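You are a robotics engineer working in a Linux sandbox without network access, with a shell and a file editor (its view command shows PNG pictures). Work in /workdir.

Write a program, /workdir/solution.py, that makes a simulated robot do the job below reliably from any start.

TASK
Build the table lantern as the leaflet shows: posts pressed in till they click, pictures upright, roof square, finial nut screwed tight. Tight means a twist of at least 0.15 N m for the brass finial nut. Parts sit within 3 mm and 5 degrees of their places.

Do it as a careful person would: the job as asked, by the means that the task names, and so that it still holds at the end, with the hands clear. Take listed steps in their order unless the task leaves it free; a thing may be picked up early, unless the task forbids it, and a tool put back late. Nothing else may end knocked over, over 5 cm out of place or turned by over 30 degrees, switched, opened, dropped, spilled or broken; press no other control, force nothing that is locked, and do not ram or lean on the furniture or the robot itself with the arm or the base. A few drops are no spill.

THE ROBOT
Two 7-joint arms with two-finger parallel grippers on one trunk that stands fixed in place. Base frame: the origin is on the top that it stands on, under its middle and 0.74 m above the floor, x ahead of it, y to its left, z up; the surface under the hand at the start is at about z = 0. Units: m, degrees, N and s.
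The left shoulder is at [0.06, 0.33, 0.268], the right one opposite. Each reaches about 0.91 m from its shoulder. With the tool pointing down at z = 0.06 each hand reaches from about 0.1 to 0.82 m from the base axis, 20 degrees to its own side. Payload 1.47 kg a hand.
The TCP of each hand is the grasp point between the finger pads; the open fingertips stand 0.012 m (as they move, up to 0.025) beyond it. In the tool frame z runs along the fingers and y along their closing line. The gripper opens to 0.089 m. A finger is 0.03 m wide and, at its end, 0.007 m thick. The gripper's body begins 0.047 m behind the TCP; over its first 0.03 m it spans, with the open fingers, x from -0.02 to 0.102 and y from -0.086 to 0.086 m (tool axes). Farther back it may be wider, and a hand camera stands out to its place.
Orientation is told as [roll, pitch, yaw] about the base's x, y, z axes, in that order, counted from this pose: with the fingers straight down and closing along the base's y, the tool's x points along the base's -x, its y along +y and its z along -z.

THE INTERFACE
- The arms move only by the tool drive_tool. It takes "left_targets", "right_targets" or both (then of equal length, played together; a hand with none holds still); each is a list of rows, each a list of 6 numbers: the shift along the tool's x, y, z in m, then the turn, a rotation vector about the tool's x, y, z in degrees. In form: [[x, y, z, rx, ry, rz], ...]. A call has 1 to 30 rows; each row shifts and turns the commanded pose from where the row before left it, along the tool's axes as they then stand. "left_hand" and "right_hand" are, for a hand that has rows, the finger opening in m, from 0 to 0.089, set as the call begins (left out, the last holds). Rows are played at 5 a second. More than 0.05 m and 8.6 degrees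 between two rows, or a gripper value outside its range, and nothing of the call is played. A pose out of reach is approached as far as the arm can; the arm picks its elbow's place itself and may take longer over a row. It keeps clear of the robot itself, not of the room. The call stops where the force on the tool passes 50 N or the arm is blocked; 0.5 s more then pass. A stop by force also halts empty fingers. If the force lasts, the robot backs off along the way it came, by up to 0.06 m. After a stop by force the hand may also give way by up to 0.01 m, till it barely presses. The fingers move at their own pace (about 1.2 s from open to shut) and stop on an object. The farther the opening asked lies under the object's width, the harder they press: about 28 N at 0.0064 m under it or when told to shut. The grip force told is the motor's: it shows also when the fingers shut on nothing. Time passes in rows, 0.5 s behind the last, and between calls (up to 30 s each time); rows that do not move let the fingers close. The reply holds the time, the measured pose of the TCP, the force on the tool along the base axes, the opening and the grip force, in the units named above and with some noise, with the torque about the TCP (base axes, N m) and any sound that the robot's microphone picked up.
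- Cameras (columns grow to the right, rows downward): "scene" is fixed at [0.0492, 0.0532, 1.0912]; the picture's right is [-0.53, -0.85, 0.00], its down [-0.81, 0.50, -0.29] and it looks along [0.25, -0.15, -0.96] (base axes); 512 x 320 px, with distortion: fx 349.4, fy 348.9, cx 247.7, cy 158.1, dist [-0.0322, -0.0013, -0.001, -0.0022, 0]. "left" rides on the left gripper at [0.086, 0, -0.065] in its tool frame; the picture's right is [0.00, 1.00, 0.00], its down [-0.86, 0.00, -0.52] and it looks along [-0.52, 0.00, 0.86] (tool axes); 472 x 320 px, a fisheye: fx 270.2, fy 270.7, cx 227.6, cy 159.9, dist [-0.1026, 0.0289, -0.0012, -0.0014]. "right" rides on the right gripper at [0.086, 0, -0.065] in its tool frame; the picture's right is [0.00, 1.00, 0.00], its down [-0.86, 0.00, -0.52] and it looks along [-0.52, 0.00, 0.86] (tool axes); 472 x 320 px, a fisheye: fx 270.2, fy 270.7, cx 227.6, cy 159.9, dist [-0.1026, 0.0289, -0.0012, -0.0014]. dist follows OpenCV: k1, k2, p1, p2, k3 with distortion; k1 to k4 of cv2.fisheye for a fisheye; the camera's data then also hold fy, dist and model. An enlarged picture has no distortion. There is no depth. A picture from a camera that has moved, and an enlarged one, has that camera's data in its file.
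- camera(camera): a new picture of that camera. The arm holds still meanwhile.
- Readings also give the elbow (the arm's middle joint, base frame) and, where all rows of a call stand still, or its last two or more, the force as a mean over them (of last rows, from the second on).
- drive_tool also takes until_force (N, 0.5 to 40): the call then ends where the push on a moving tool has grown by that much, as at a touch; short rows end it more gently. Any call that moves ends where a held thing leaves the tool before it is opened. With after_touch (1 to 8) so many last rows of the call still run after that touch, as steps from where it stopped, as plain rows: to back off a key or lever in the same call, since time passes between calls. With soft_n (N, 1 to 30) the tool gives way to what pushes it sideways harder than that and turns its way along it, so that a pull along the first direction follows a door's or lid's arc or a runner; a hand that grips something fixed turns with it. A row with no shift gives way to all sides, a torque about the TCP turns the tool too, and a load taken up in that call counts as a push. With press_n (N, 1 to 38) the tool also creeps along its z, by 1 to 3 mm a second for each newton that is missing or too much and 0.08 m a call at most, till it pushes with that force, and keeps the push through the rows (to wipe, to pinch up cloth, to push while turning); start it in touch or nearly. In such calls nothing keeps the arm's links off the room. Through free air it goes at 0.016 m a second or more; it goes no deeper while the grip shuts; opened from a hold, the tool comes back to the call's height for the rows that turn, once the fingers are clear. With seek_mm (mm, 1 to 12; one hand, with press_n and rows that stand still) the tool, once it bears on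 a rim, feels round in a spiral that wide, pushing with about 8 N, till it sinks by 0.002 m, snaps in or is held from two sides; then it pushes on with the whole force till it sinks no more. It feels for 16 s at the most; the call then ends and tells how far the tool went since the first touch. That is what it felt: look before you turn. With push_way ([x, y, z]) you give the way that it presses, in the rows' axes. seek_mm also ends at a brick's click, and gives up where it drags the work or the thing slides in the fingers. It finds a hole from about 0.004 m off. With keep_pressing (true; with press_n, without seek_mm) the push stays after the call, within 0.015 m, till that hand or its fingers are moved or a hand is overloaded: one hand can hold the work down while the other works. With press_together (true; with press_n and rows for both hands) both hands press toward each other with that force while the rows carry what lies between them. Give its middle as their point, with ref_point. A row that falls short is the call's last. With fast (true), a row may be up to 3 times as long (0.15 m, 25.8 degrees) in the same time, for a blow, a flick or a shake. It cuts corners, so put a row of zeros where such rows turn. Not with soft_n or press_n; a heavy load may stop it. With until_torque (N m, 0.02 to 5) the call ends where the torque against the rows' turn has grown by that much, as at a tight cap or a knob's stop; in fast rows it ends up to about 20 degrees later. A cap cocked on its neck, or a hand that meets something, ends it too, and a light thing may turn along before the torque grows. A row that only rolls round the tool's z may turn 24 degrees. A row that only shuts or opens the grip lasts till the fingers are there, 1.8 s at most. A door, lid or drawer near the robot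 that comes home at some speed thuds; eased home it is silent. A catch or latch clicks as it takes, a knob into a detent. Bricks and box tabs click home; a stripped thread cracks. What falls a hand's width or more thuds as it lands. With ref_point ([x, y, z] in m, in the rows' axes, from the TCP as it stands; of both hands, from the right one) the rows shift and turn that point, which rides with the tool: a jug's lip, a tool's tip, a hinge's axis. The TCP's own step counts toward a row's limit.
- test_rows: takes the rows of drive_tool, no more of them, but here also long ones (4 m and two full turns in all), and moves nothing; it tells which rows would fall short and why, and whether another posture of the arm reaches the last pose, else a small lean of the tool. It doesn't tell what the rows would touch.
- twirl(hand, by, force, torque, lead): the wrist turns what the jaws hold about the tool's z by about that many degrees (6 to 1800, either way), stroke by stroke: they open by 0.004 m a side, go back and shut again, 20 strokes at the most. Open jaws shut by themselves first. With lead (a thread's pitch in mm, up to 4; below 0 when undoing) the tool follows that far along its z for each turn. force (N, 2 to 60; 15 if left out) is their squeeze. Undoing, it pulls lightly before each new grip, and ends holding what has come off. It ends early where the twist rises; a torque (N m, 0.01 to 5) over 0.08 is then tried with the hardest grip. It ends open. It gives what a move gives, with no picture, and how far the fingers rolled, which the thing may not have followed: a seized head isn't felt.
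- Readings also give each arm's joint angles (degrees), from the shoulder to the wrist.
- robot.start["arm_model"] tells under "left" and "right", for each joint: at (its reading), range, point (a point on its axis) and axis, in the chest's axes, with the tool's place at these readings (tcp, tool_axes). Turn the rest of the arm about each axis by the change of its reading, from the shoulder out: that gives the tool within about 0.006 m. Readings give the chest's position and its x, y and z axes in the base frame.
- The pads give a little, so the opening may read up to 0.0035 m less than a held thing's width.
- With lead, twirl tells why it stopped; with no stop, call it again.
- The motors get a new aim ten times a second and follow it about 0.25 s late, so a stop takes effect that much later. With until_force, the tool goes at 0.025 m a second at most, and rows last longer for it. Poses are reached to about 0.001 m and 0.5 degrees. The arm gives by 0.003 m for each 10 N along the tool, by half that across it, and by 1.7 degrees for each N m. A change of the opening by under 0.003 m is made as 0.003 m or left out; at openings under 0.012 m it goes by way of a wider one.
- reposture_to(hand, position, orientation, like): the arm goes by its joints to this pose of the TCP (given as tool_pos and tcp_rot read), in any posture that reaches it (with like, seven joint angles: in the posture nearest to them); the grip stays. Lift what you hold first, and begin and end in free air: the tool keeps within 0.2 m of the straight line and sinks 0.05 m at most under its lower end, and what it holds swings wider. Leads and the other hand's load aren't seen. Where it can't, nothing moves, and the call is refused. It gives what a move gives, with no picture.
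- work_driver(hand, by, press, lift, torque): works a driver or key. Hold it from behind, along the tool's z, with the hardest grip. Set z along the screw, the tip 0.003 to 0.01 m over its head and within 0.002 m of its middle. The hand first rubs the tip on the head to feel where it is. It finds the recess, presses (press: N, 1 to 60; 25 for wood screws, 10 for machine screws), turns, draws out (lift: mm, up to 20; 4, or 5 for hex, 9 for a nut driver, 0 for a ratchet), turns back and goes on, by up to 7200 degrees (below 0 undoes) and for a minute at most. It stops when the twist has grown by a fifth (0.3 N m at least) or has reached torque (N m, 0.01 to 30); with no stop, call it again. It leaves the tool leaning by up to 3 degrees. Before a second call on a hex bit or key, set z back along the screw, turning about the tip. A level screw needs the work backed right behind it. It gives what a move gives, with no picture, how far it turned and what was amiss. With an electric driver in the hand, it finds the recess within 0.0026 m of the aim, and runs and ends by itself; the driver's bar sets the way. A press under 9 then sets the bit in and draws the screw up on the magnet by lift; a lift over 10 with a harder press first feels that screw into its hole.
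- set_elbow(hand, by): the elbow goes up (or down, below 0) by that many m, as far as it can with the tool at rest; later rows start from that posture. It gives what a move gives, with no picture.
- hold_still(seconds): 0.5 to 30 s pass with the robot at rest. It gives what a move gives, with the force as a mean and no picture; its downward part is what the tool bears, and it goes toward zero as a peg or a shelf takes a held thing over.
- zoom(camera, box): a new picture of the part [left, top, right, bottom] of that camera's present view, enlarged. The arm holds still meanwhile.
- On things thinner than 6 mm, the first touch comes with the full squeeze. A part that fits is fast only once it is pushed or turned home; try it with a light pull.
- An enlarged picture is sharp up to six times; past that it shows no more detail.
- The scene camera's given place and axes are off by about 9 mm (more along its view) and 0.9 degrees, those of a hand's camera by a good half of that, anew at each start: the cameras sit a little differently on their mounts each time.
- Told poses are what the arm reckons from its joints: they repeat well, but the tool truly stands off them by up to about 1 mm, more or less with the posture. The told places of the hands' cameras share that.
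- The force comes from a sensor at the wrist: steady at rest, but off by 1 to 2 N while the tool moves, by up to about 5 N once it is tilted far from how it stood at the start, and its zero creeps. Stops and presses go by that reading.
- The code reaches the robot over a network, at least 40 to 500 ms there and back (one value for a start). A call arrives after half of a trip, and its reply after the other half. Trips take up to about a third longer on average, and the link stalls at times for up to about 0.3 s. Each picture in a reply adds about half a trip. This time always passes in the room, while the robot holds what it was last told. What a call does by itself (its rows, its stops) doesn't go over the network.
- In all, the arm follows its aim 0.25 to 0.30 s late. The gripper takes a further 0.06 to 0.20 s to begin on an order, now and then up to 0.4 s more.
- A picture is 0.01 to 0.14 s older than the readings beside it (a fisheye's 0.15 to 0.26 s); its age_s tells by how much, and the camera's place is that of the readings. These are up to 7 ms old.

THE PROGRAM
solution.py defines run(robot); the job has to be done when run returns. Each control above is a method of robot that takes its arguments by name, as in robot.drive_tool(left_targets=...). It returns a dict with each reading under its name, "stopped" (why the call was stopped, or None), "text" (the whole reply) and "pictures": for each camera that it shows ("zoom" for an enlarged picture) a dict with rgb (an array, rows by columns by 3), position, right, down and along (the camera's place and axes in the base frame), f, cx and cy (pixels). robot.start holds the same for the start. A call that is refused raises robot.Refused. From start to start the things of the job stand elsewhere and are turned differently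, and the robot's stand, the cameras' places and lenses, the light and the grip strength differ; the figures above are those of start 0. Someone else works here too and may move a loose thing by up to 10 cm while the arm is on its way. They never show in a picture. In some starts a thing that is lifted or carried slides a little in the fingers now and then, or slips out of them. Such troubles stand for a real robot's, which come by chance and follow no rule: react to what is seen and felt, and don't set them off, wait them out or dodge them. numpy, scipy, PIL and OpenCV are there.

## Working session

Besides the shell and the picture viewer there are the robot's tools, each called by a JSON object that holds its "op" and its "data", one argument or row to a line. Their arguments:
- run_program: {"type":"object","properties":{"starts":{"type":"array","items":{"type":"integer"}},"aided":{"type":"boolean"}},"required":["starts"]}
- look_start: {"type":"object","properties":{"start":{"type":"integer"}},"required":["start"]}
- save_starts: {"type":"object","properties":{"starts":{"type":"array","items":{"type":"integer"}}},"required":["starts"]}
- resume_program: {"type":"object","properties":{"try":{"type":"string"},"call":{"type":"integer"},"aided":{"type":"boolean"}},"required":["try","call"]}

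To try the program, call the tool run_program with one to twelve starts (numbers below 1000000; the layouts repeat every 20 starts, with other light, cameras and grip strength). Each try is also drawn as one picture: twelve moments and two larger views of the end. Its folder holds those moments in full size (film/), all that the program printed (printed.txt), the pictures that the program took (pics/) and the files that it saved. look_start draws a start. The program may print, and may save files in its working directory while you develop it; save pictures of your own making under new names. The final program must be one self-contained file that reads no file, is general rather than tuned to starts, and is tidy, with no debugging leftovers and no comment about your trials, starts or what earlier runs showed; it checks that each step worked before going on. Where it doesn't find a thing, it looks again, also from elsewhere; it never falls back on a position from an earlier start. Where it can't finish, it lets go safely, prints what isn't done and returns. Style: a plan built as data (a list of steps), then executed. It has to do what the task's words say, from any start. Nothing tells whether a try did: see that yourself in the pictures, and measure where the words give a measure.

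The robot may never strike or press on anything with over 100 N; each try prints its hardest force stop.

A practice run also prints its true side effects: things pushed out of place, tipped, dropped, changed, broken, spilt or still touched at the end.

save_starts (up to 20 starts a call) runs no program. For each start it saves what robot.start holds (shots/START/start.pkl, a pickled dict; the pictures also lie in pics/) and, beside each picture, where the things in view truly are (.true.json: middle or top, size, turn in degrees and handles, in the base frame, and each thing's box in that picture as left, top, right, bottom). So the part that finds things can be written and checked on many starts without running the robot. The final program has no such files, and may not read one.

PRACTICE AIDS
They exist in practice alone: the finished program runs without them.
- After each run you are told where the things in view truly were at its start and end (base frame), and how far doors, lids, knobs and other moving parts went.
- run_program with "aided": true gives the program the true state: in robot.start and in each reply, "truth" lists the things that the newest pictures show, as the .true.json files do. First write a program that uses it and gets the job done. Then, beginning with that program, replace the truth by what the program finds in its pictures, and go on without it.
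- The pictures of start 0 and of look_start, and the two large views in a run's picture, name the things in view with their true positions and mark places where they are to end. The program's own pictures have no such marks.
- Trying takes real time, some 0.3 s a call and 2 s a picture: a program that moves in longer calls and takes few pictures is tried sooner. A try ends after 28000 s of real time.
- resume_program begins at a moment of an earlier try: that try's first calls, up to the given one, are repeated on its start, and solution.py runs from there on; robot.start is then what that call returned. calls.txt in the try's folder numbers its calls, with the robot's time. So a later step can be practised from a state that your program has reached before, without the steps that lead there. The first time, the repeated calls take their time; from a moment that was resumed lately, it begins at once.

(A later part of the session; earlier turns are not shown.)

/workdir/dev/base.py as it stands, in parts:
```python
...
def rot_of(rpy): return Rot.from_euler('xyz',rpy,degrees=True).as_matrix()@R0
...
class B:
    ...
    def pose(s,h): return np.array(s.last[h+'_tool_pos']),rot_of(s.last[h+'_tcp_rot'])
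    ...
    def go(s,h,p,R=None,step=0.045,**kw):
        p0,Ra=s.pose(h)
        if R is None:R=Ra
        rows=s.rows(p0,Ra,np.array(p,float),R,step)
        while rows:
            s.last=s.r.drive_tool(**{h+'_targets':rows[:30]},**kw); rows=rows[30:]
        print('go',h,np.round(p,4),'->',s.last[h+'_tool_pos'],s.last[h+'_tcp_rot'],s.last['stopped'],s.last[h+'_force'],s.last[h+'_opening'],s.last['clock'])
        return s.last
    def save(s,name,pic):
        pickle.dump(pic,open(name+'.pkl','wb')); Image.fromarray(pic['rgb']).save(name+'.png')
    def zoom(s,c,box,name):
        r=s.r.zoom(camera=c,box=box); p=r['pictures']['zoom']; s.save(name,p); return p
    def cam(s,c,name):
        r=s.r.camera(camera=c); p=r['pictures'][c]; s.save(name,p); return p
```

```bash
cd /workdir; ls -R runs/003_start0; cat runs/003_start0/calls.txt
```

```text
runs/003_start0:
a.pkl
a.png
b.pkl
b.png
calls.txt
film
film.png
leaf.pkl
leaf.png
pics
printed.txt
solution.py
z0.pkl
z0.png
z1.pkl
z1.png
z2.pkl
z2.png
z3.pkl
z3.png
z4.pkl
z4.png
z5.pkl
z5.png

runs/003_start0/film:
00_0s.png
01_0s.png
02_5s.png
03_5s.png
04_5s.png
05_5s.png
06_11s.png
07_11s.png
08_11s.png
09_11s.png
10_13s.png
11_13s.png

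runs/003_start0/pics:
000_left.json
000_left.png
000_right.json
000_right.png
000_scene.json
000_scene.png
003_right.json
003_right.png
004_zoom.json
004_zoom.png
007_zoom.json
007_zoom.png
009_right.json
009_right.png
010_zoom.json
010_zoom.png
012_zoom.json
012_zoom.png
013_zoom.json
013_zoom.png
014_zoom.json
014_zoom.png
015_zoom.json
015_zoom.png
016_zoom.json
016_zoom.png
1 2.4 s drive_tool
2 4.8 s drive_tool
3 5.0 s camera
4 5.4 s zoom
5 8.0 s drive_tool
6 8.2 s zoom
7 10.1 s drive_tool
8 10.3 s camera
9 10.7 s zoom
10 11.2 s zoom
11 11.6 s zoom
12 12.0 s zoom
13 12.5 s zoom
14 12.9 s zoom
```

View /workdir/runs/003_start0/film.png

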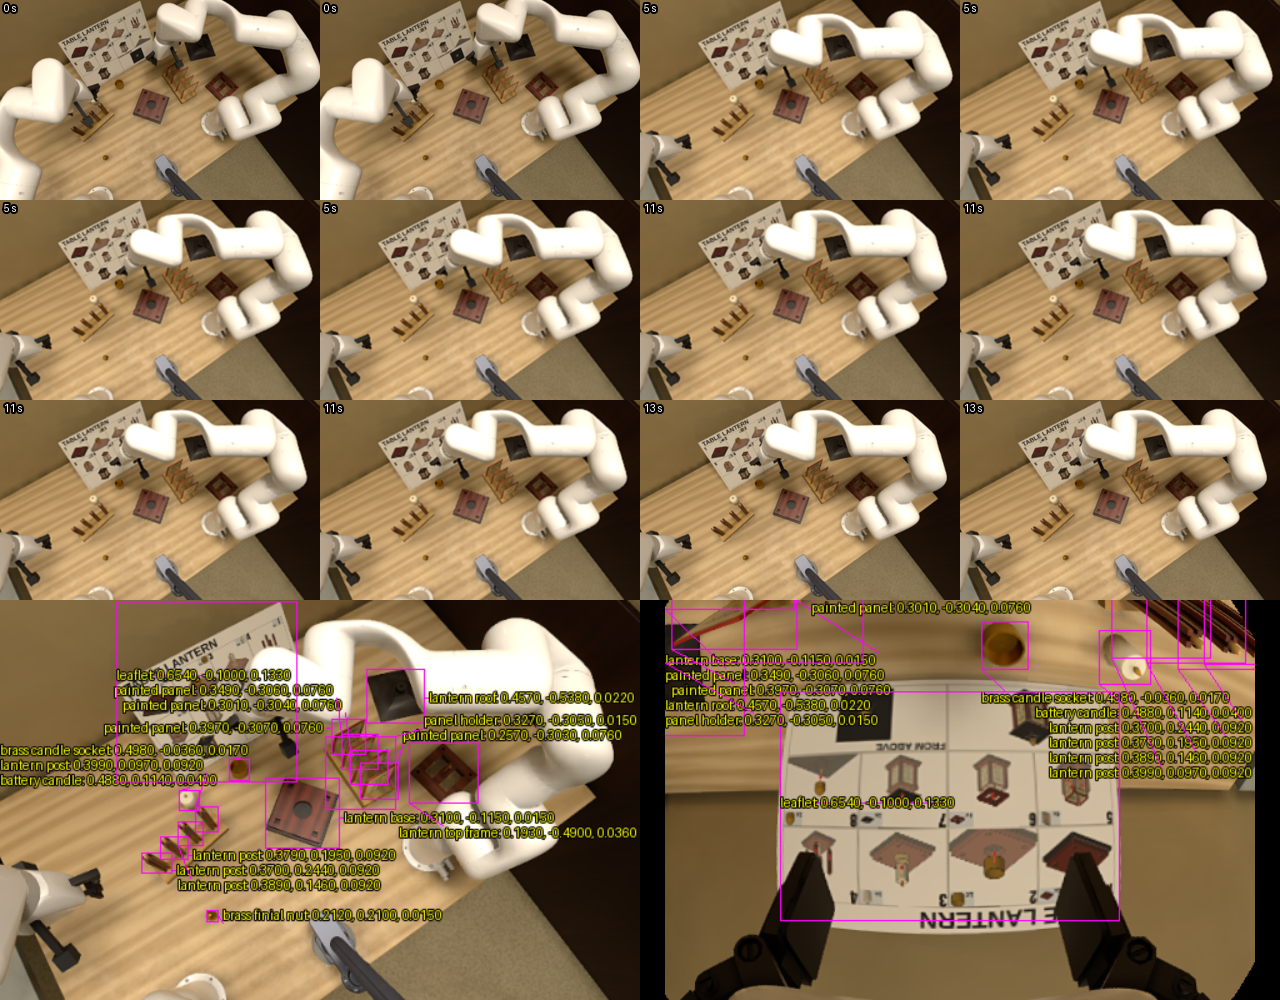

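```bash
cd /workdir; python3 -c "
from PIL import Image
W=Image.new('RGB',(472*3,472*2))
for i in range(6):
    im=Image.open(f'runs/003_start0/z{i}.png'); print(im.size)
    W.paste(im,(472*(i%3),472*(i//3)))
W.rotate(180).save('v/a.png')
"
```

```text
(472, 472)
(472, 472)
(472, 472)
(472, 472)
(472, 472)
(472, 472)
```

View /workdir/v/a.png

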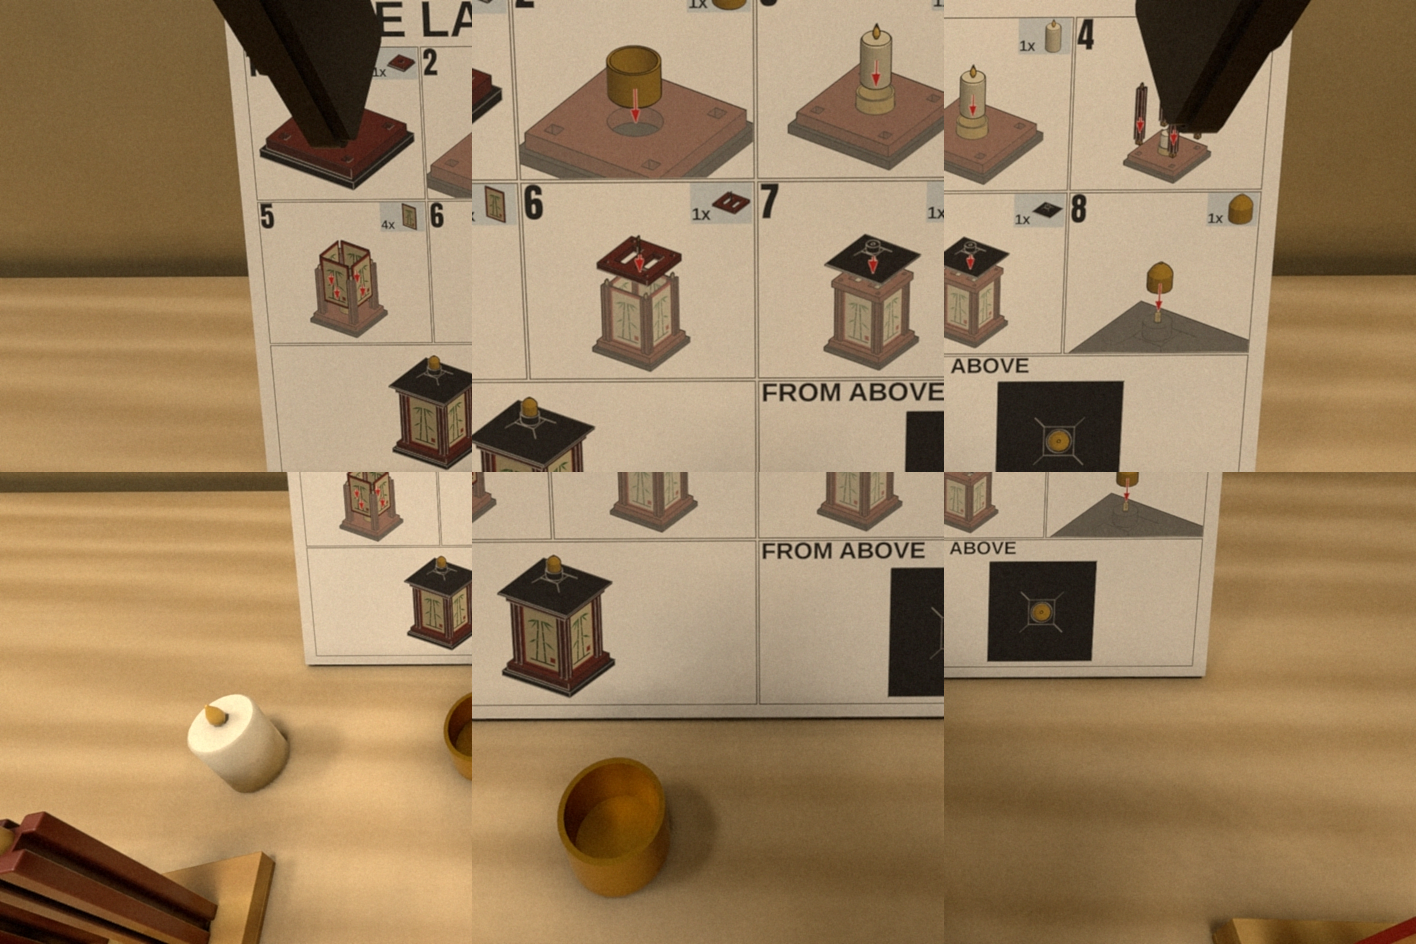

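View /workdir/runs/003_start0/leaf.png

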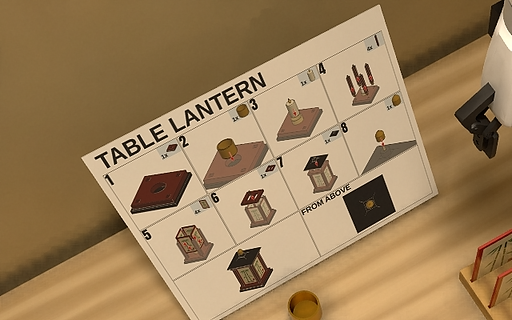

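```bash
cd /workdir; cat >> dev/base.py <<'EOF'
CAM_T=np.array([0.086,0,-0.065])
def fish(pic,P):
    d=np.atleast_2d(P)-pic['position']
    x=d@pic['right'];y=d@pic['down'];z=d@pic['along']
    if pic.get('model')=='fisheye':
        r=np.hypot(x,y)+1e-12; th=np.arctan2(r,z); k=pic['dist']
        td=th*(1+k[0]*th**2+k[1]*th**4+k[2]*th**6+k[3]*th**8)
        return np.stack([pic['f']*td*x/r+pic['cx'],pic['fy']*td*y/r+pic['cy']],1)
    return np.stack([pic['f']*x/z+pic['cx'],pic['f']*y/z+pic['cy']],1)
def campic(b,h):
    p,R=b.pose(h); s=b.r.start['pictures'][h]
    p0,Rs=np.array(b.r.start[h+'_tool_pos']),rot_of(b.r.start[h+'_tcp_rot'])
    q=dict(s); q['position']=p+R@Rs.T@(s['position']-p0)
    for k in('right','down','along'): q[k]=R@Rs.T@s[k]
    return q
def zoom_at(b,h,P,size,name):
    q=campic(b,h); u,v=fish(q,np.array(P))[0]
    w=max(size/np.linalg.norm(np.array(P)-q['position'])*q['f'],60)/2
    box=[int(max(0,u-w)),int(max(0,v-w)),int(min(472,u+w)),int(min(320,v+w))]
    p=b.zoom(h,box,name); print(name,box,p['rgb'].shape,p['f'],p['cx'],p['cy'])
    return p
def aim(P,dist,yaw,pitch,off=0):
    R=Rot.from_euler('z',yaw,degrees=True).as_matrix()@rot_of([0,pitch,0])
    a=np.radians(31.2-off)
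    along=R@np.array([-np.sin(a),0,np.cos(a)])
    return np.array(P)-along*dist-R@CAM_T,R
EOF
cat dev/base.py > solution.py; cat >> solution.py <<'EOF'
def run(robot):
    b=B(robot)
    b.go('left',[0.3,0.35,0.36])
    b.go('right',[0.45,-0.10,0.36],rot_of([0,0,0]))
    # leaflet
    b.go('right',*aim([0.68,-0.12,0.2],0.3,0,-20,5))
    b.cam('right','L')
    for i,y in enumerate([0.05,-0.05,-0.15,-0.25]):
        zoom_at(b,'right',[0.685,y,0.2],0.11,f'L{i}')
        zoom_at(b,'right',[0.645,y,0.12],0.11,f'L{i+4}')
    zoom_at(b,'right',[0.60,0,0.05],0.11,f'L8')
    # base
    P=[0.31,-0.115,0.03]
    b.go('right',[0.40,-0.10,0.36],rot_of([0,0,0]))
    b.go('right',*aim(P,0.28,0,0,31))
    b.cam('right','base0'); zoom_at(b,'right',P,0.22,'base1')
    zoom_at(b,'right',[0.32,-0.185,0.03],0.06,'base2')
    zoom_at(b,'right',P,0.06,'base3')
    P=[0.193,-0.49,0.03]
    b.go('right',[0.30,-0.3,0.3])
    b.go('right',*aim(P,0.28,-30,10,21))
    b.cam('right','fr0'); zoom_at(b,'right',P,0.2,'fr1'); zoom_at(b,'right',P,0.08,'fr2')
    P=[0.457,-0.538,0.03]
    b.go('right',*aim(P,0.25,0,0,31))
    b.cam('right','ro0'); zoom_at(b,'right',P,0.2,'ro1'); zoom_at(b,'right',P,0.06,'ro2')
    b.go('right',*aim(P,0.25,0,0,0))
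    zoom_at(b,'right',P,0.2,'ro3'); zoom_at(b,'right',P,0.06,'ro4')
    b.go('right',[0.36,-0.3,0.3])
    P=[0.327,-0.305,0.1]
    b.go('right',*aim(P,0.28,0,0,0))
    b.cam('right','pa0'); zoom_at(b,'right',P,0.25,'pa1'); zoom_at(b,'right',[0.257,-0.303,0.08],0.15,'pa2')
    b.go('right',*aim(P,0.28,0,0,31))
    zoom_at(b,'right',P,0.22,'pa3')
    b.go('right',[0.4,-0.4,0.35])
    P=[0.384,0.17,0.16]
    b.go('left',*aim(P,0.2,0,0,31))
    b.cam('left','po0'); zoom_at(b,'left',P,0.2,'po1')
    for i,Q in enumerate([[0.37, 0.244, 0.16],[0.379, 0.195, 0.16],[0.389, 0.146, 0.16],[0.399, 0.097, 0.16]]):
        zoom_at(b,'left',Q,0.04,f'pt{i}')
    b.go('left',*aim([0.384,0.17,0.10],0.25,0,-20,0))
    b.cam('left','po2'); zoom_at(b,'left',[0.384,0.17,0.10],0.22,'po3'); zoom_at(b,'left',[0.384,0.17,0.16],0.08,'po4');zoom_at(b,'left',[0.384,0.17,0.02],0.08,'po5')
    P=[0.212,0.21,0.015]
    b.go('left',*aim(P,0.25,0,0,10))
    zoom_at(b,'left',P,0.05,'nut')
EOF
```

```text
(no output)
```

{"op": "run_program", "data": {
  "starts": [0]
}}

```text
start 0: the program ran to its end; ended at 43 s after 53 calls; force stops 0; side effects: none; picture: runs/004_start0/film.png
truly, at the start (base frame, m): lantern base middle [0.31, -0.115, 0.015], turned -53.0 degrees; painted panel middle [0.257, -0.303, 0.076], turned -92.0 degrees; painted panel middle [0.301, -0.304, 0.076], turned -92.0 degrees; painted panel middle [0.349, -0.306, 0.076], turned -92.0 degrees; painted panel middle [0.397, -0.307, 0.076], turned -92.0 degrees; brass candle socket middle [0.498, -0.036, 0.017], turned 4.0 degrees; battery candle middle [0.488, 0.114, 0.04], turned -23.0 degrees; lantern top frame middle [0.193, -0.49, 0.036], turned -171.0 degrees; lantern roof middle [0.457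, -0.538, 0.022], turned -109.0 degrees; lantern post middle [0.37, 0.244, 0.092], turned -79.0 degrees; lantern post middle [0.379, 0.195, 0.092], turned -79.0 degrees; lantern post middle [0.389, 0.146, 0.092], turned -79.0 degrees; lantern post middle [0.399, 0.097, 0.092], turned -79.0 degrees; brass finial nut middle [0.212, 0.21, 0.015], turned -138.0 degrees; panel holder middle [0.327, -0.305, 0.015], turned -92.0 degrees; leaflet middle [0.654, -0.1, 0.133], turned -90.0 degrees
truly, at the end (base frame, m): lantern base middle [0.31, -0.115, 0.015], turned -53.0 degrees; painted panel middle [0.257, -0.303, 0.076], turned -92.0 degrees; painted panel middle [0.301, -0.304, 0.076], turned -92.0 degrees; painted panel middle [0.349, -0.306, 0.076], turned -92.0 degrees; painted panel middle [0.397, -0.307, 0.076], turned -92.0 degrees; brass candle socket middle [0.498, -0.036, 0.017], turned 4.0 degrees; battery candle middle [0.488, 0.114, 0.04], turned -23.0 degrees; lantern top frame middle [0.193, -0.49, 0.036], turned -171.0 degrees; lantern roof middle [0.457, -0.538, 0.022], turned -109.0 degrees; lantern post middle [0.37, 0.244, 0.092], turned -79.0 degrees; lantern post middle [0.379, 0.195, 0.092], turned -79.0 degrees; lantern post middle [0.389, 0.146, 0.092], turned -79.0 degrees; lantern post middle [0.399, 0.097, 0.092], turned -79.0 degrees; brass finial nut middle [0.212, 0.21, 0.015], turned -138.0 degrees; post holder middle [0.384, 0.171, 0.011], turned -79.0 degrees; panel holder middle [0.327, -0.305, 0.015], turned -92.0 degrees
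.395 -0.115  0.245] -> [0.3944, -0.1151, 0.2455] [0.1, -0.1, 0.0] None [-0.1, 0.4, -0.1] 0.0889 13.2
base1 [121, 0, 333, 124] (472, 472, 3) 462.2 237.3 444.5
base2 [130, 0, 190, 60] (472, 472, 3) 1308.0 636.6 990.3
base3 [197, 0, 257, 48] (472, 472, 3) 1760.8 240.8 1251.9
go right [ 0.3 -0.3  0.3] -> [0.2994, -0.3003, 0.3] [0.3, -0.5, 0.0] None [0.0, -0.1, -0.3] 0.0889 16.6
go right [ 0.2557 -0.5262  0.2311] -> [0.2546, -0.5276, 0.2325] [-0.3, 10.4, -30.1] None [0.1, 0.1, -0.2] 0.0889 18.5
fr1 [134, 0, 326, 160] (472, 472, 3) 519.4 229.0 432.6
fr2 [191, 25, 268, 102] (472, 472, 3) 1350.5 225.0 766.3
go right [ 0.5421 -0.538   0.215 ] -> [0.543, -0.5366, 0.215] [-0.2, 0.2, 0.0] None [0.2, 0.3, -0.4] 0.0889 21.9
ro1 [118, 0, 335, 125] (472, 472, 3) 449.5 238.7 438.9
ro2 [194, 0, 259, 50] (472, 472, 3) 1637.9 243.8 1174.3
go right [ 0.4135 -0.538   0.1788] -> [0.4136, -0.538, 0.1786] [-0.2, -0.2, -0.1] None [0.1, 0.2, 0.0] 0.0889 24.6
ro3 [120, 51, 336, 268] (472, 472, 3) 503.1 234.8 236.8
ro4 [195, 127, 260, 192] (472, 472, 3) 1760.8 236.2 238.5
go right [ 0.36 -0.3   0.3 ] -> [0.3593, -0.3, 0.3014] [-0.4, -0.1, 0.0] None [0.1, 0.0, 0.1] 0.0889 27.6
go right [ 0.268  -0.305   0.2745] -> [0.267, -0.3053, 0.2728] [0.3, -0.3, 0.1] None [0.4, 0.0, -0.3] 0.0889 28.9
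pa1 [105, 40, 348, 282] (472, 472, 3) 427.9 238.4 233.1
pa2 [153, 14, 304, 165] (472, 472, 3) 703.2 232.9 456.8
go right [ 0.412 -0.305  0.315] -> [0.4131, -0.3055, 0.3153] [0.1, 0.1, 0.1] None [0.0, 0.2, -0.3] 0.0889 31.9
pa3 [121, 0, 334, 123] (472, 472, 3) 459.6 236.0 444.3
go right [ 0.4  -0.4   0.35] -> [0.4, -0.4007, 0.3502] [0.3, -0.1, 0.1] None [0.1, 0.0, -0.4] 0.0889 33.6
go left [0.4693 0.17   0.295 ] -> [0.47, 0.1704, 0.2948] [0.0, 0.1, 0.3] None [0.0, 0.2, 0.2] 0.0889 35.6
po1 [91, 0, 360, 149] (472, 472, 3) 342.7 240.7 383.5
pt0 [293, 0, 353, 36] (472, 472, 3) 1336.6 -368.2 1117.8
pt1 [230, 0, 290, 40] (472, 472, 3) 1727.6 -17.1 1280.0
pt2 [163, 0, 223, 52] (472, 472, 3) 1595.2 484.5 1156.0
pt3 [101, 10, 161, 70] (472, 472, 3) 1268.2 797.4 927.4
go left [0.2922 0.17   0.225 ] -> [0.2925, 0.1707, 0.2249] [0.0, -20.2, -0.2] None [-0.1, 0.7, 0.0] 0.0889 39.9
po3 [106, 38, 345, 276] (472, 472, 3) 436.6 240.8 242.8
po4 [175, 166, 275, 266] (472, 472, 3) 1163.4 248.4 -26.6
po5 [190, 67, 261, 137] (472, 472, 3) 1683.1 249.7 615.0
go left [0.2076 0.21   0.1831] -> [0.2075, 0.2103, 0.1826] [-0.2, -0.2, -0.3] None [0.0, 0.3, 0.2] 0.0889 43.0
nut [196, 80, 256, 140] (472, 472, 3) 1760.8 246.7 572.5
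```

```bash
cd /workdir; cat > dev/mont.py <<'EOF'
import sys
from PIL import Image, ImageDraw
def mont(files,out='/workdir/v/a.png',cols=3,rot=0,size=472,gain=1.0):
    import numpy as np
    rows=(len(files)+cols-1)//cols
    W=Image.new('RGB',(size*cols,size*rows))
    for i,f in enumerate(files):
        im=Image.open(f).convert('RGB') if isinstance(f,str) else Image.fromarray(f)
        if rot: im=im.rotate(rot)
        if gain!=1: im=Image.fromarray((255*(np.asarray(im)/255.)**(1/gain)).astype('uint8'))
        s=size/max(im.size)
        if s!=1: im=im.resize((int(im.size[0]*s),int(im.size[1]*s)),Image.LANCZOS)
        if isinstance(f,str): ImageDraw.Draw(im).text((2,2),f.split('/')[-1],fill=(0,255,255))
        W.paste(im,(size*(i%cols),size*(i//cols)))
    W.save(out)
if __name__=='__main__':
    import argparse
    a=argparse.ArgumentParser(); a.add_argument('d'); a.add_argument('n',nargs='+'); a.add_argument('-o',default='a'); a.add_argument('-c',type=int,default=3); a.add_argument('-r',type=int,default=0); a.add_argument('-s',type=int,default=472); a.add_argument('-g',type=float,default=1)
    a=a.parse_args()
    mont([f'{a.d}/{n}'+('' if n.endswith('.png') else '.png') for n in a.n],f'/workdir/v/{a.o}.png',a.c,a.r,a.s,a.g)
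EOF
python3 dev/mont.py runs/004_start0 L0 L3 L4 L5 L6 L7 -r 180 -o a
python3 dev/mont.py runs/004_start0 base1 base2 fr1 fr2 ro3 ro4 -r 180 -o b -g 1.5
python3 dev/mont.py runs/004_start0 po1 pt2 pt3 po3 po4 po5 -r 180 -o c -g 1.5
python3 dev/mont.py runs/004_start0 pa1 pa2 pa3 nut ro1 L8 -r 180 -o d -g 1.3
```

```text
(no output)
```

View /workdir/v/a.png

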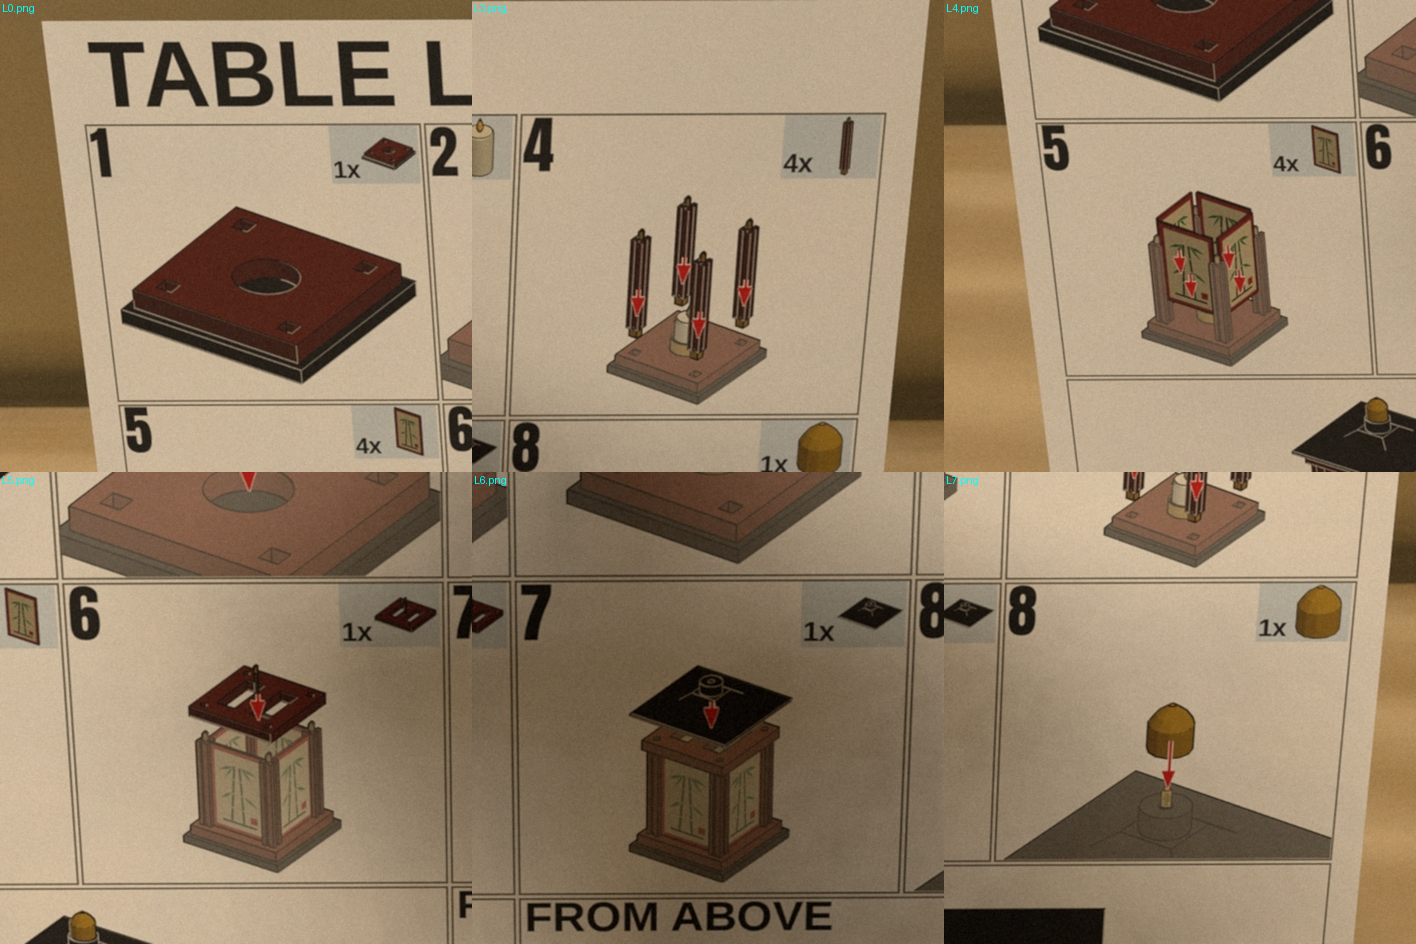

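View /workdir/v/b.png

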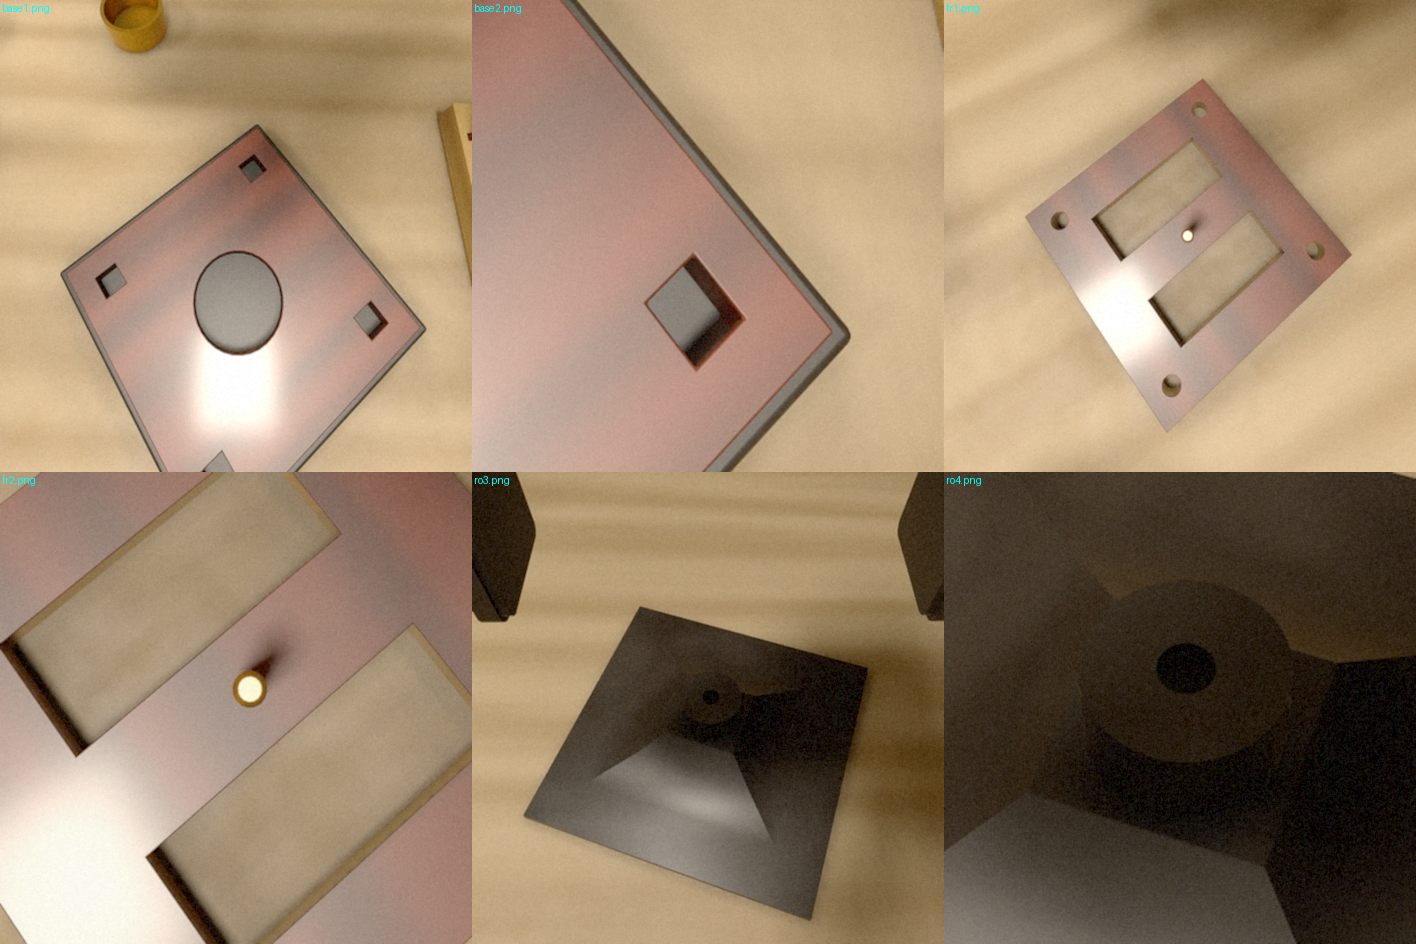

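View /workdir/v/c.png

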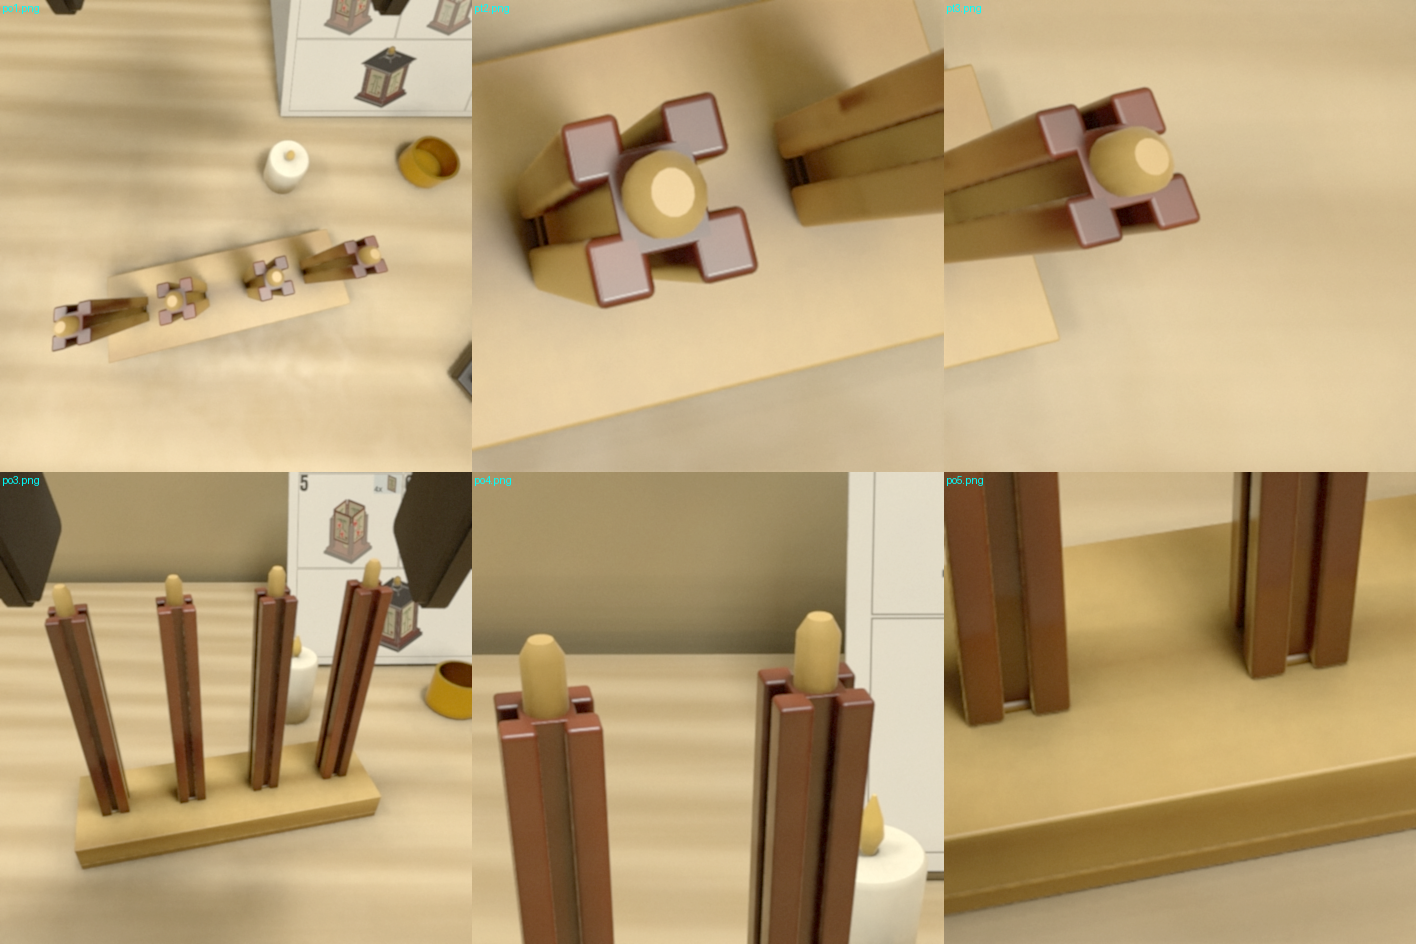

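View /workdir/v/d.png

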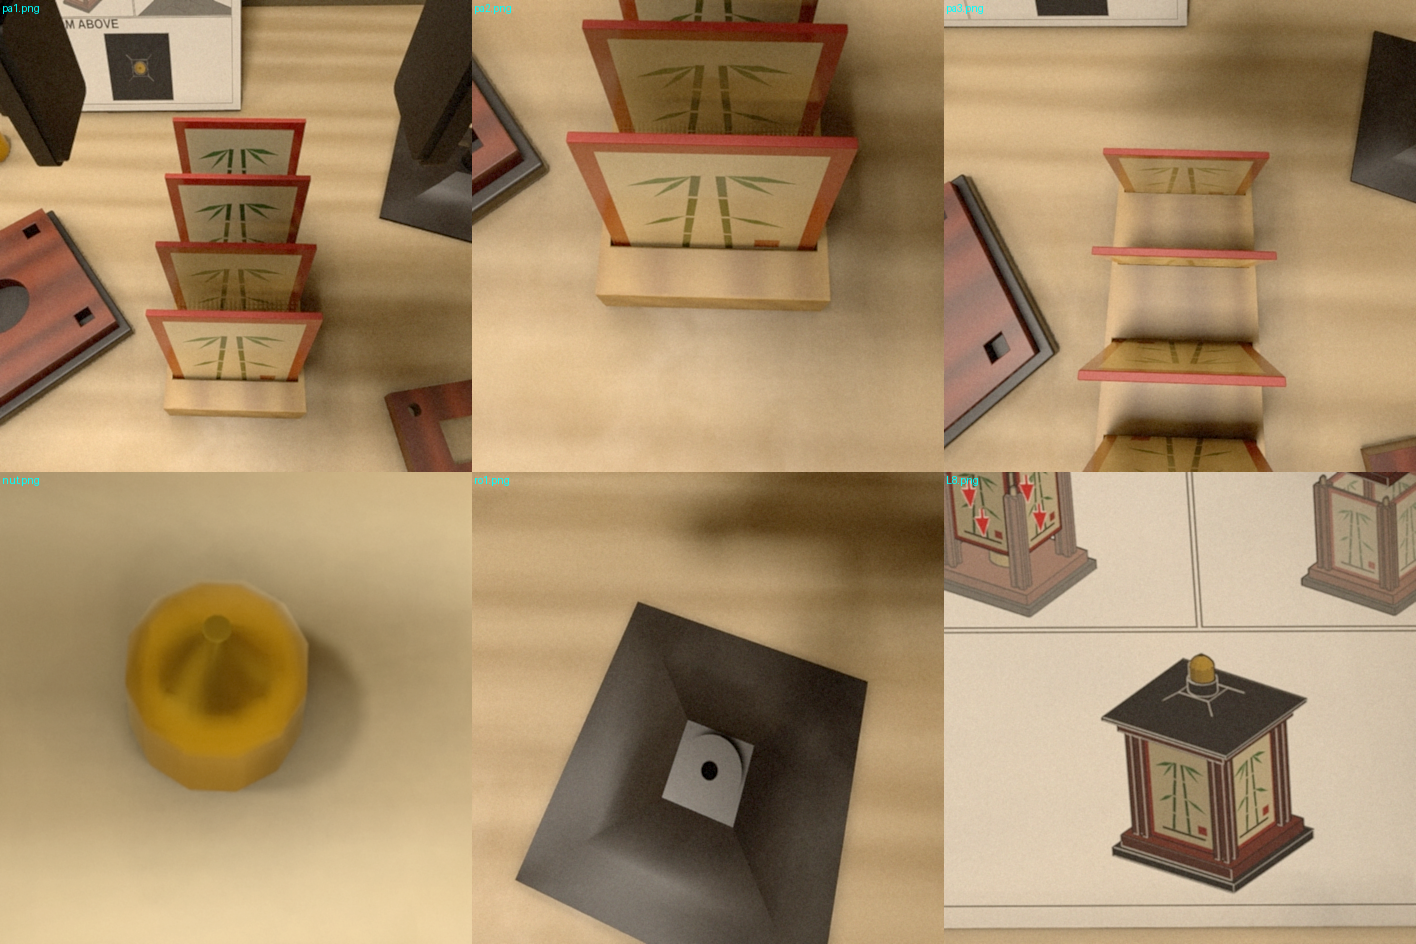

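```bash
cd /workdir; python3 -c "
import json,pickle,collections,numpy as np
S=collections.defaultdict(set)
for i in range(20):
    for c in ['scene','left','right']:
        for t in json.load(open(f'shots/{i}/pics/000_{c}.true.json'))['things']:
            S[t['name']].add((tuple(t['size']),t['tilt'],tuple(t['foot_top_z']),tuple(sorted(t.keys()))if len(t)!=7 else 0))
    s=pickle.load(open(f'shots/{i}/start.pkl','rb'))
    import sys; sys.path.insert(0,'dev')
    from base import *
    for h in ['left']:
        p=s['pictures'][h]; R=rot_of(s[h+'_tcp_rot'])
        print(i,h,np.round(R.T@(p['position']-s[h+'_tool_pos']),4),np.round(R.T@p['along'],3),p['f'],p['fy'],p['cx'],p['cy'],p['dist'],p['rgb'].shape,p['model'], s['pictures']['scene']['rgb'].shape,s['pictures']['scene'].get('model'),s['pictures']['scene']['f'],s['chest position'])
for k,v in S.items(): print(k,v)
"
python3 dev/mont.py shots $(for i in 0 1 2 3 4 5 6 7 8 9 10 11 12 13 14 15 16 17 18 19; do echo $i/pics/000_right; done) -c 5 -s 300 -o a
```

```text
0 left [ 0.0845  0.0011 -0.0655] [-0.517  0.001  0.856] 270.2 270.7 227.6 159.9 [-0.1026  0.0289 -0.0012 -0.0014] (320, 472, 3) fisheye (320, 512, 3) radial 349.4 [0.0001, -0.0001, 0.2681]
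1 left [ 0.0853 -0.0011 -0.0653] [-0.517  0.     0.856] 270.2 270.7 227.6 159.9 [-0.1026  0.0289 -0.0012 -0.0014] (320, 472, 3) fisheye (320, 512, 3) radial 428.7 [-0.0002, -0.0, 0.2679]
2 left [ 0.0848 -0.0003 -0.0653] [-0.516  0.001  0.856] 270.2 270.7 227.6 159.9 [-0.1026  0.0289 -0.0012 -0.0014] (320, 472, 3) fisheye (320, 512, 3) radial 428.7 [-0.0, 0.0001, 0.268]
3 left [ 0.0882  0.0011 -0.0653] [-0.517  0.     0.856] 270.2 270.7 227.6 159.9 [-0.1026  0.0289 -0.0012 -0.0014] (320, 472, 3) fisheye (320, 512, 3) radial 428.7 [0.0001, 0.0001, 0.2679]
4 left [ 0.0879 -0.0009 -0.0654] [-0.517  0.     0.856] 270.2 270.7 227.6 159.9 [-0.1026  0.0289 -0.0012 -0.0014] (320, 472, 3) fisheye (320, 512, 3) radial 238.0 [0.0001, -0.0002, 0.2679]
5 left [ 0.0844  0.0004 -0.0651] [-0.517  0.     0.856] 270.2 270.7 227.6 159.9 [-0.1026  0.0289 -0.0012 -0.0014] (320, 472, 3) fisheye (320, 512, 3) radial 219.8 [-0.0, -0.0001, 0.2681]
6 left [ 0.0846 -0.0006 -0.0651] [-0.518  0.002  0.856] 270.2 270.7 227.6 159.9 [-0.1026  0.0289 -0.0012 -0.0014] (320, 472, 3) fisheye (320, 512, 3) radial 428.7 [0.0001, 0.0002, 0.268]
7 left [ 0.0847  0.0009 -0.0653] [-0.516  0.     0.856] 270.2 270.7 227.6 159.9 [-0.1026  0.0289 -0.0012 -0.0014] (320, 472, 3) fisheye (320, 512, 3) radial 400.0 [-0.0, 0.0001, 0.2681]
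8 left [ 0.0863  0.0016 -0.0652] [-0.517 -0.001  0.856] 270.2 270.7 227.6 159.9 [-0.1026  0.0289 -0.0012 -0.0014] (320, 472, 3) fisheye (320, 512, 3) radial 428.7 [-0.0001, 0.0001, 0.268]
9 left [ 0.087 -0.001 -0.065] [-0.518  0.     0.856] 270.2 270.7 227.6 159.9 [-0.1026  0.0289 -0.0012 -0.0014] (320, 472, 3) fisheye (320, 512, 3) radial 428.7 [-0.0003, -0.0, 0.2679]
10 left [ 0.0874  0.0011 -0.0652] [-0.516  0.     0.856] 270.2 270.7 227.6 159.9 [-0.1026  0.0289 -0.0012 -0.0014] (320, 472, 3) fisheye (320, 512, 3) radial 428.7 [-0.0001, -0.0, 0.2679]
11 left [ 0.0853  0.001  -0.0652] [-0.515 -0.     0.857] 270.2 270.7 227.6 159.9 [-0.1026  0.0289 -0.0012 -0.0014] (320, 472, 3) fisheye (320, 512, 3) radial 428.7 [-0.0, -0.0, 0.2678]
12 left [ 0.0851  0.0007 -0.0651] [-0.517 -0.     0.856] 270.2 270.7 227.6 159.9 [-0.1026  0.0289 -0.0012 -0.0014] (320, 472, 3) fisheye (320, 512, 3) radial 337.6 [-0.0, 0.0, 0.2678]
13 left [ 0.0866 -0.0017 -0.0653] [-0.517 -0.     0.856] 270.2 270.7 227.6 159.9 [-0.1026  0.0289 -0.0012 -0.0014] (320, 472, 3) fisheye (320, 512, 3) radial 428.7 [0.0001, -0.0002, 0.268]
14 left [ 0.0881 -0.0011 -0.065 ] [-0.517  0.     0.856] 270.2 270.7 227.6 159.9 [-0.1026  0.0289 -0.0012 -0.0014] (320, 472, 3) fisheye (320, 512, 3) radial 382.0 [-0.0, -0.0001, 0.2679]
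15 left [ 0.0873 -0.0001 -0.0652] [-0.516 -0.     0.857] 270.2 270.7 227.6 159.9 [-0.1026  0.0289 -0.0012 -0.0014] (320, 472, 3) fisheye (320, 512, 3) radial 379.6 [-0.0, -0.0001, 0.268]
16 left [ 0.0875 -0.0003 -0.065 ] [-0.518 -0.001  0.855] 270.2 270.7 227.6 159.9 [-0.1026  0.0289 -0.0012 -0.0014] (320, 472, 3) fisheye (320, 512, 3) radial 261.9 [0.0002, 0.0, 0.268]
17 left [ 0.0874 -0.0021 -0.0645] [-0.516 -0.     0.856] 270.2 270.7 227.6 159.9 [-0.1026  0.0289 -0.0012 -0.0014] (320, 472, 3) fisheye (320, 512, 3) radial 375.0 [-0.0001, 0.0002, 0.2678]
18 left [ 0.0847  0.0006 -0.0652] [-0.518  0.001  0.856] 270.2 270.7 227.6 159.9 [-0.1026  0.0289 -0.0012 -0.0014] (320, 472, 3) fisheye (320, 512, 3) radial 428.7 [-0.0, 0.0001, 0.268]
19 left [ 0.0879  0.0004 -0.0651] [-0.518 -0.001  0.856] 270.2 270.7 227.6 159.9 [-0.1026  0.0289 -0.0012 -0.0014] (320, 472, 3) fisheye (320, 512, 3) radial 423.4 [0.0001, -0.0, 0.268]
lantern base {((0.15, 0.15, 0.03), 0, (0.0, 0.03), 0)}
painted panel {((0.089, 0.004, 0.139), 2, (0.006, 0.145), 0), ((0.089, 0.004, 0.139), 2, (0.006, 0.145), ('centre', 'foot_top_z', 'name', 'size', 'tilt', 'yaw'))}
brass candle socket {((0.046, 0.046, 0.034), 0, (0.0, 0.034), 0)}
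battery candle {((0.037, 0.037, 0.08), 0, (0.0, 0.08), 0)}
lantern top frame {((0.128, 0.128, 0.072), 0, (0.0, 0.072), 0), ((0.128, 0.128, 0.072), 0, (0.0, 0.072), ('centre', 'foot_top_z', 'name', 'size', 'tilt', 'yaw'))}
lantern roof {((0.15, 0.15, 0.044), 0, (0.0, 0.044), 0)}
lantern post {((0.018, 0.018, 0.167), 0, (0.008, 0.175), 0), ((0.018, 0.018, 0.167), 0, (0.008, 0.175), ('centre', 'foot_top_z', 'name', 'size', 'tilt', 'yaw'))}
brass finial nut {((0.026, 0.026, 0.03), 0, (0.0, 0.03), 0), ((0.026, 0.026, 0.03), 0, (0.0, 0.03), ('centre', 'foot_top_z', 'name', 'size', 'tilt', 'yaw'))}
panel holder {((0.1, 0.19, 0.03), 0, (0.0, 0.03), 0)}
leaflet {((0.42, 0.193, 0.265), 0, (0.0, 0.265), 0)}
post holder {((0.2, 0.06, 0.022), 0, (0.0, 0.022), 0)}
```

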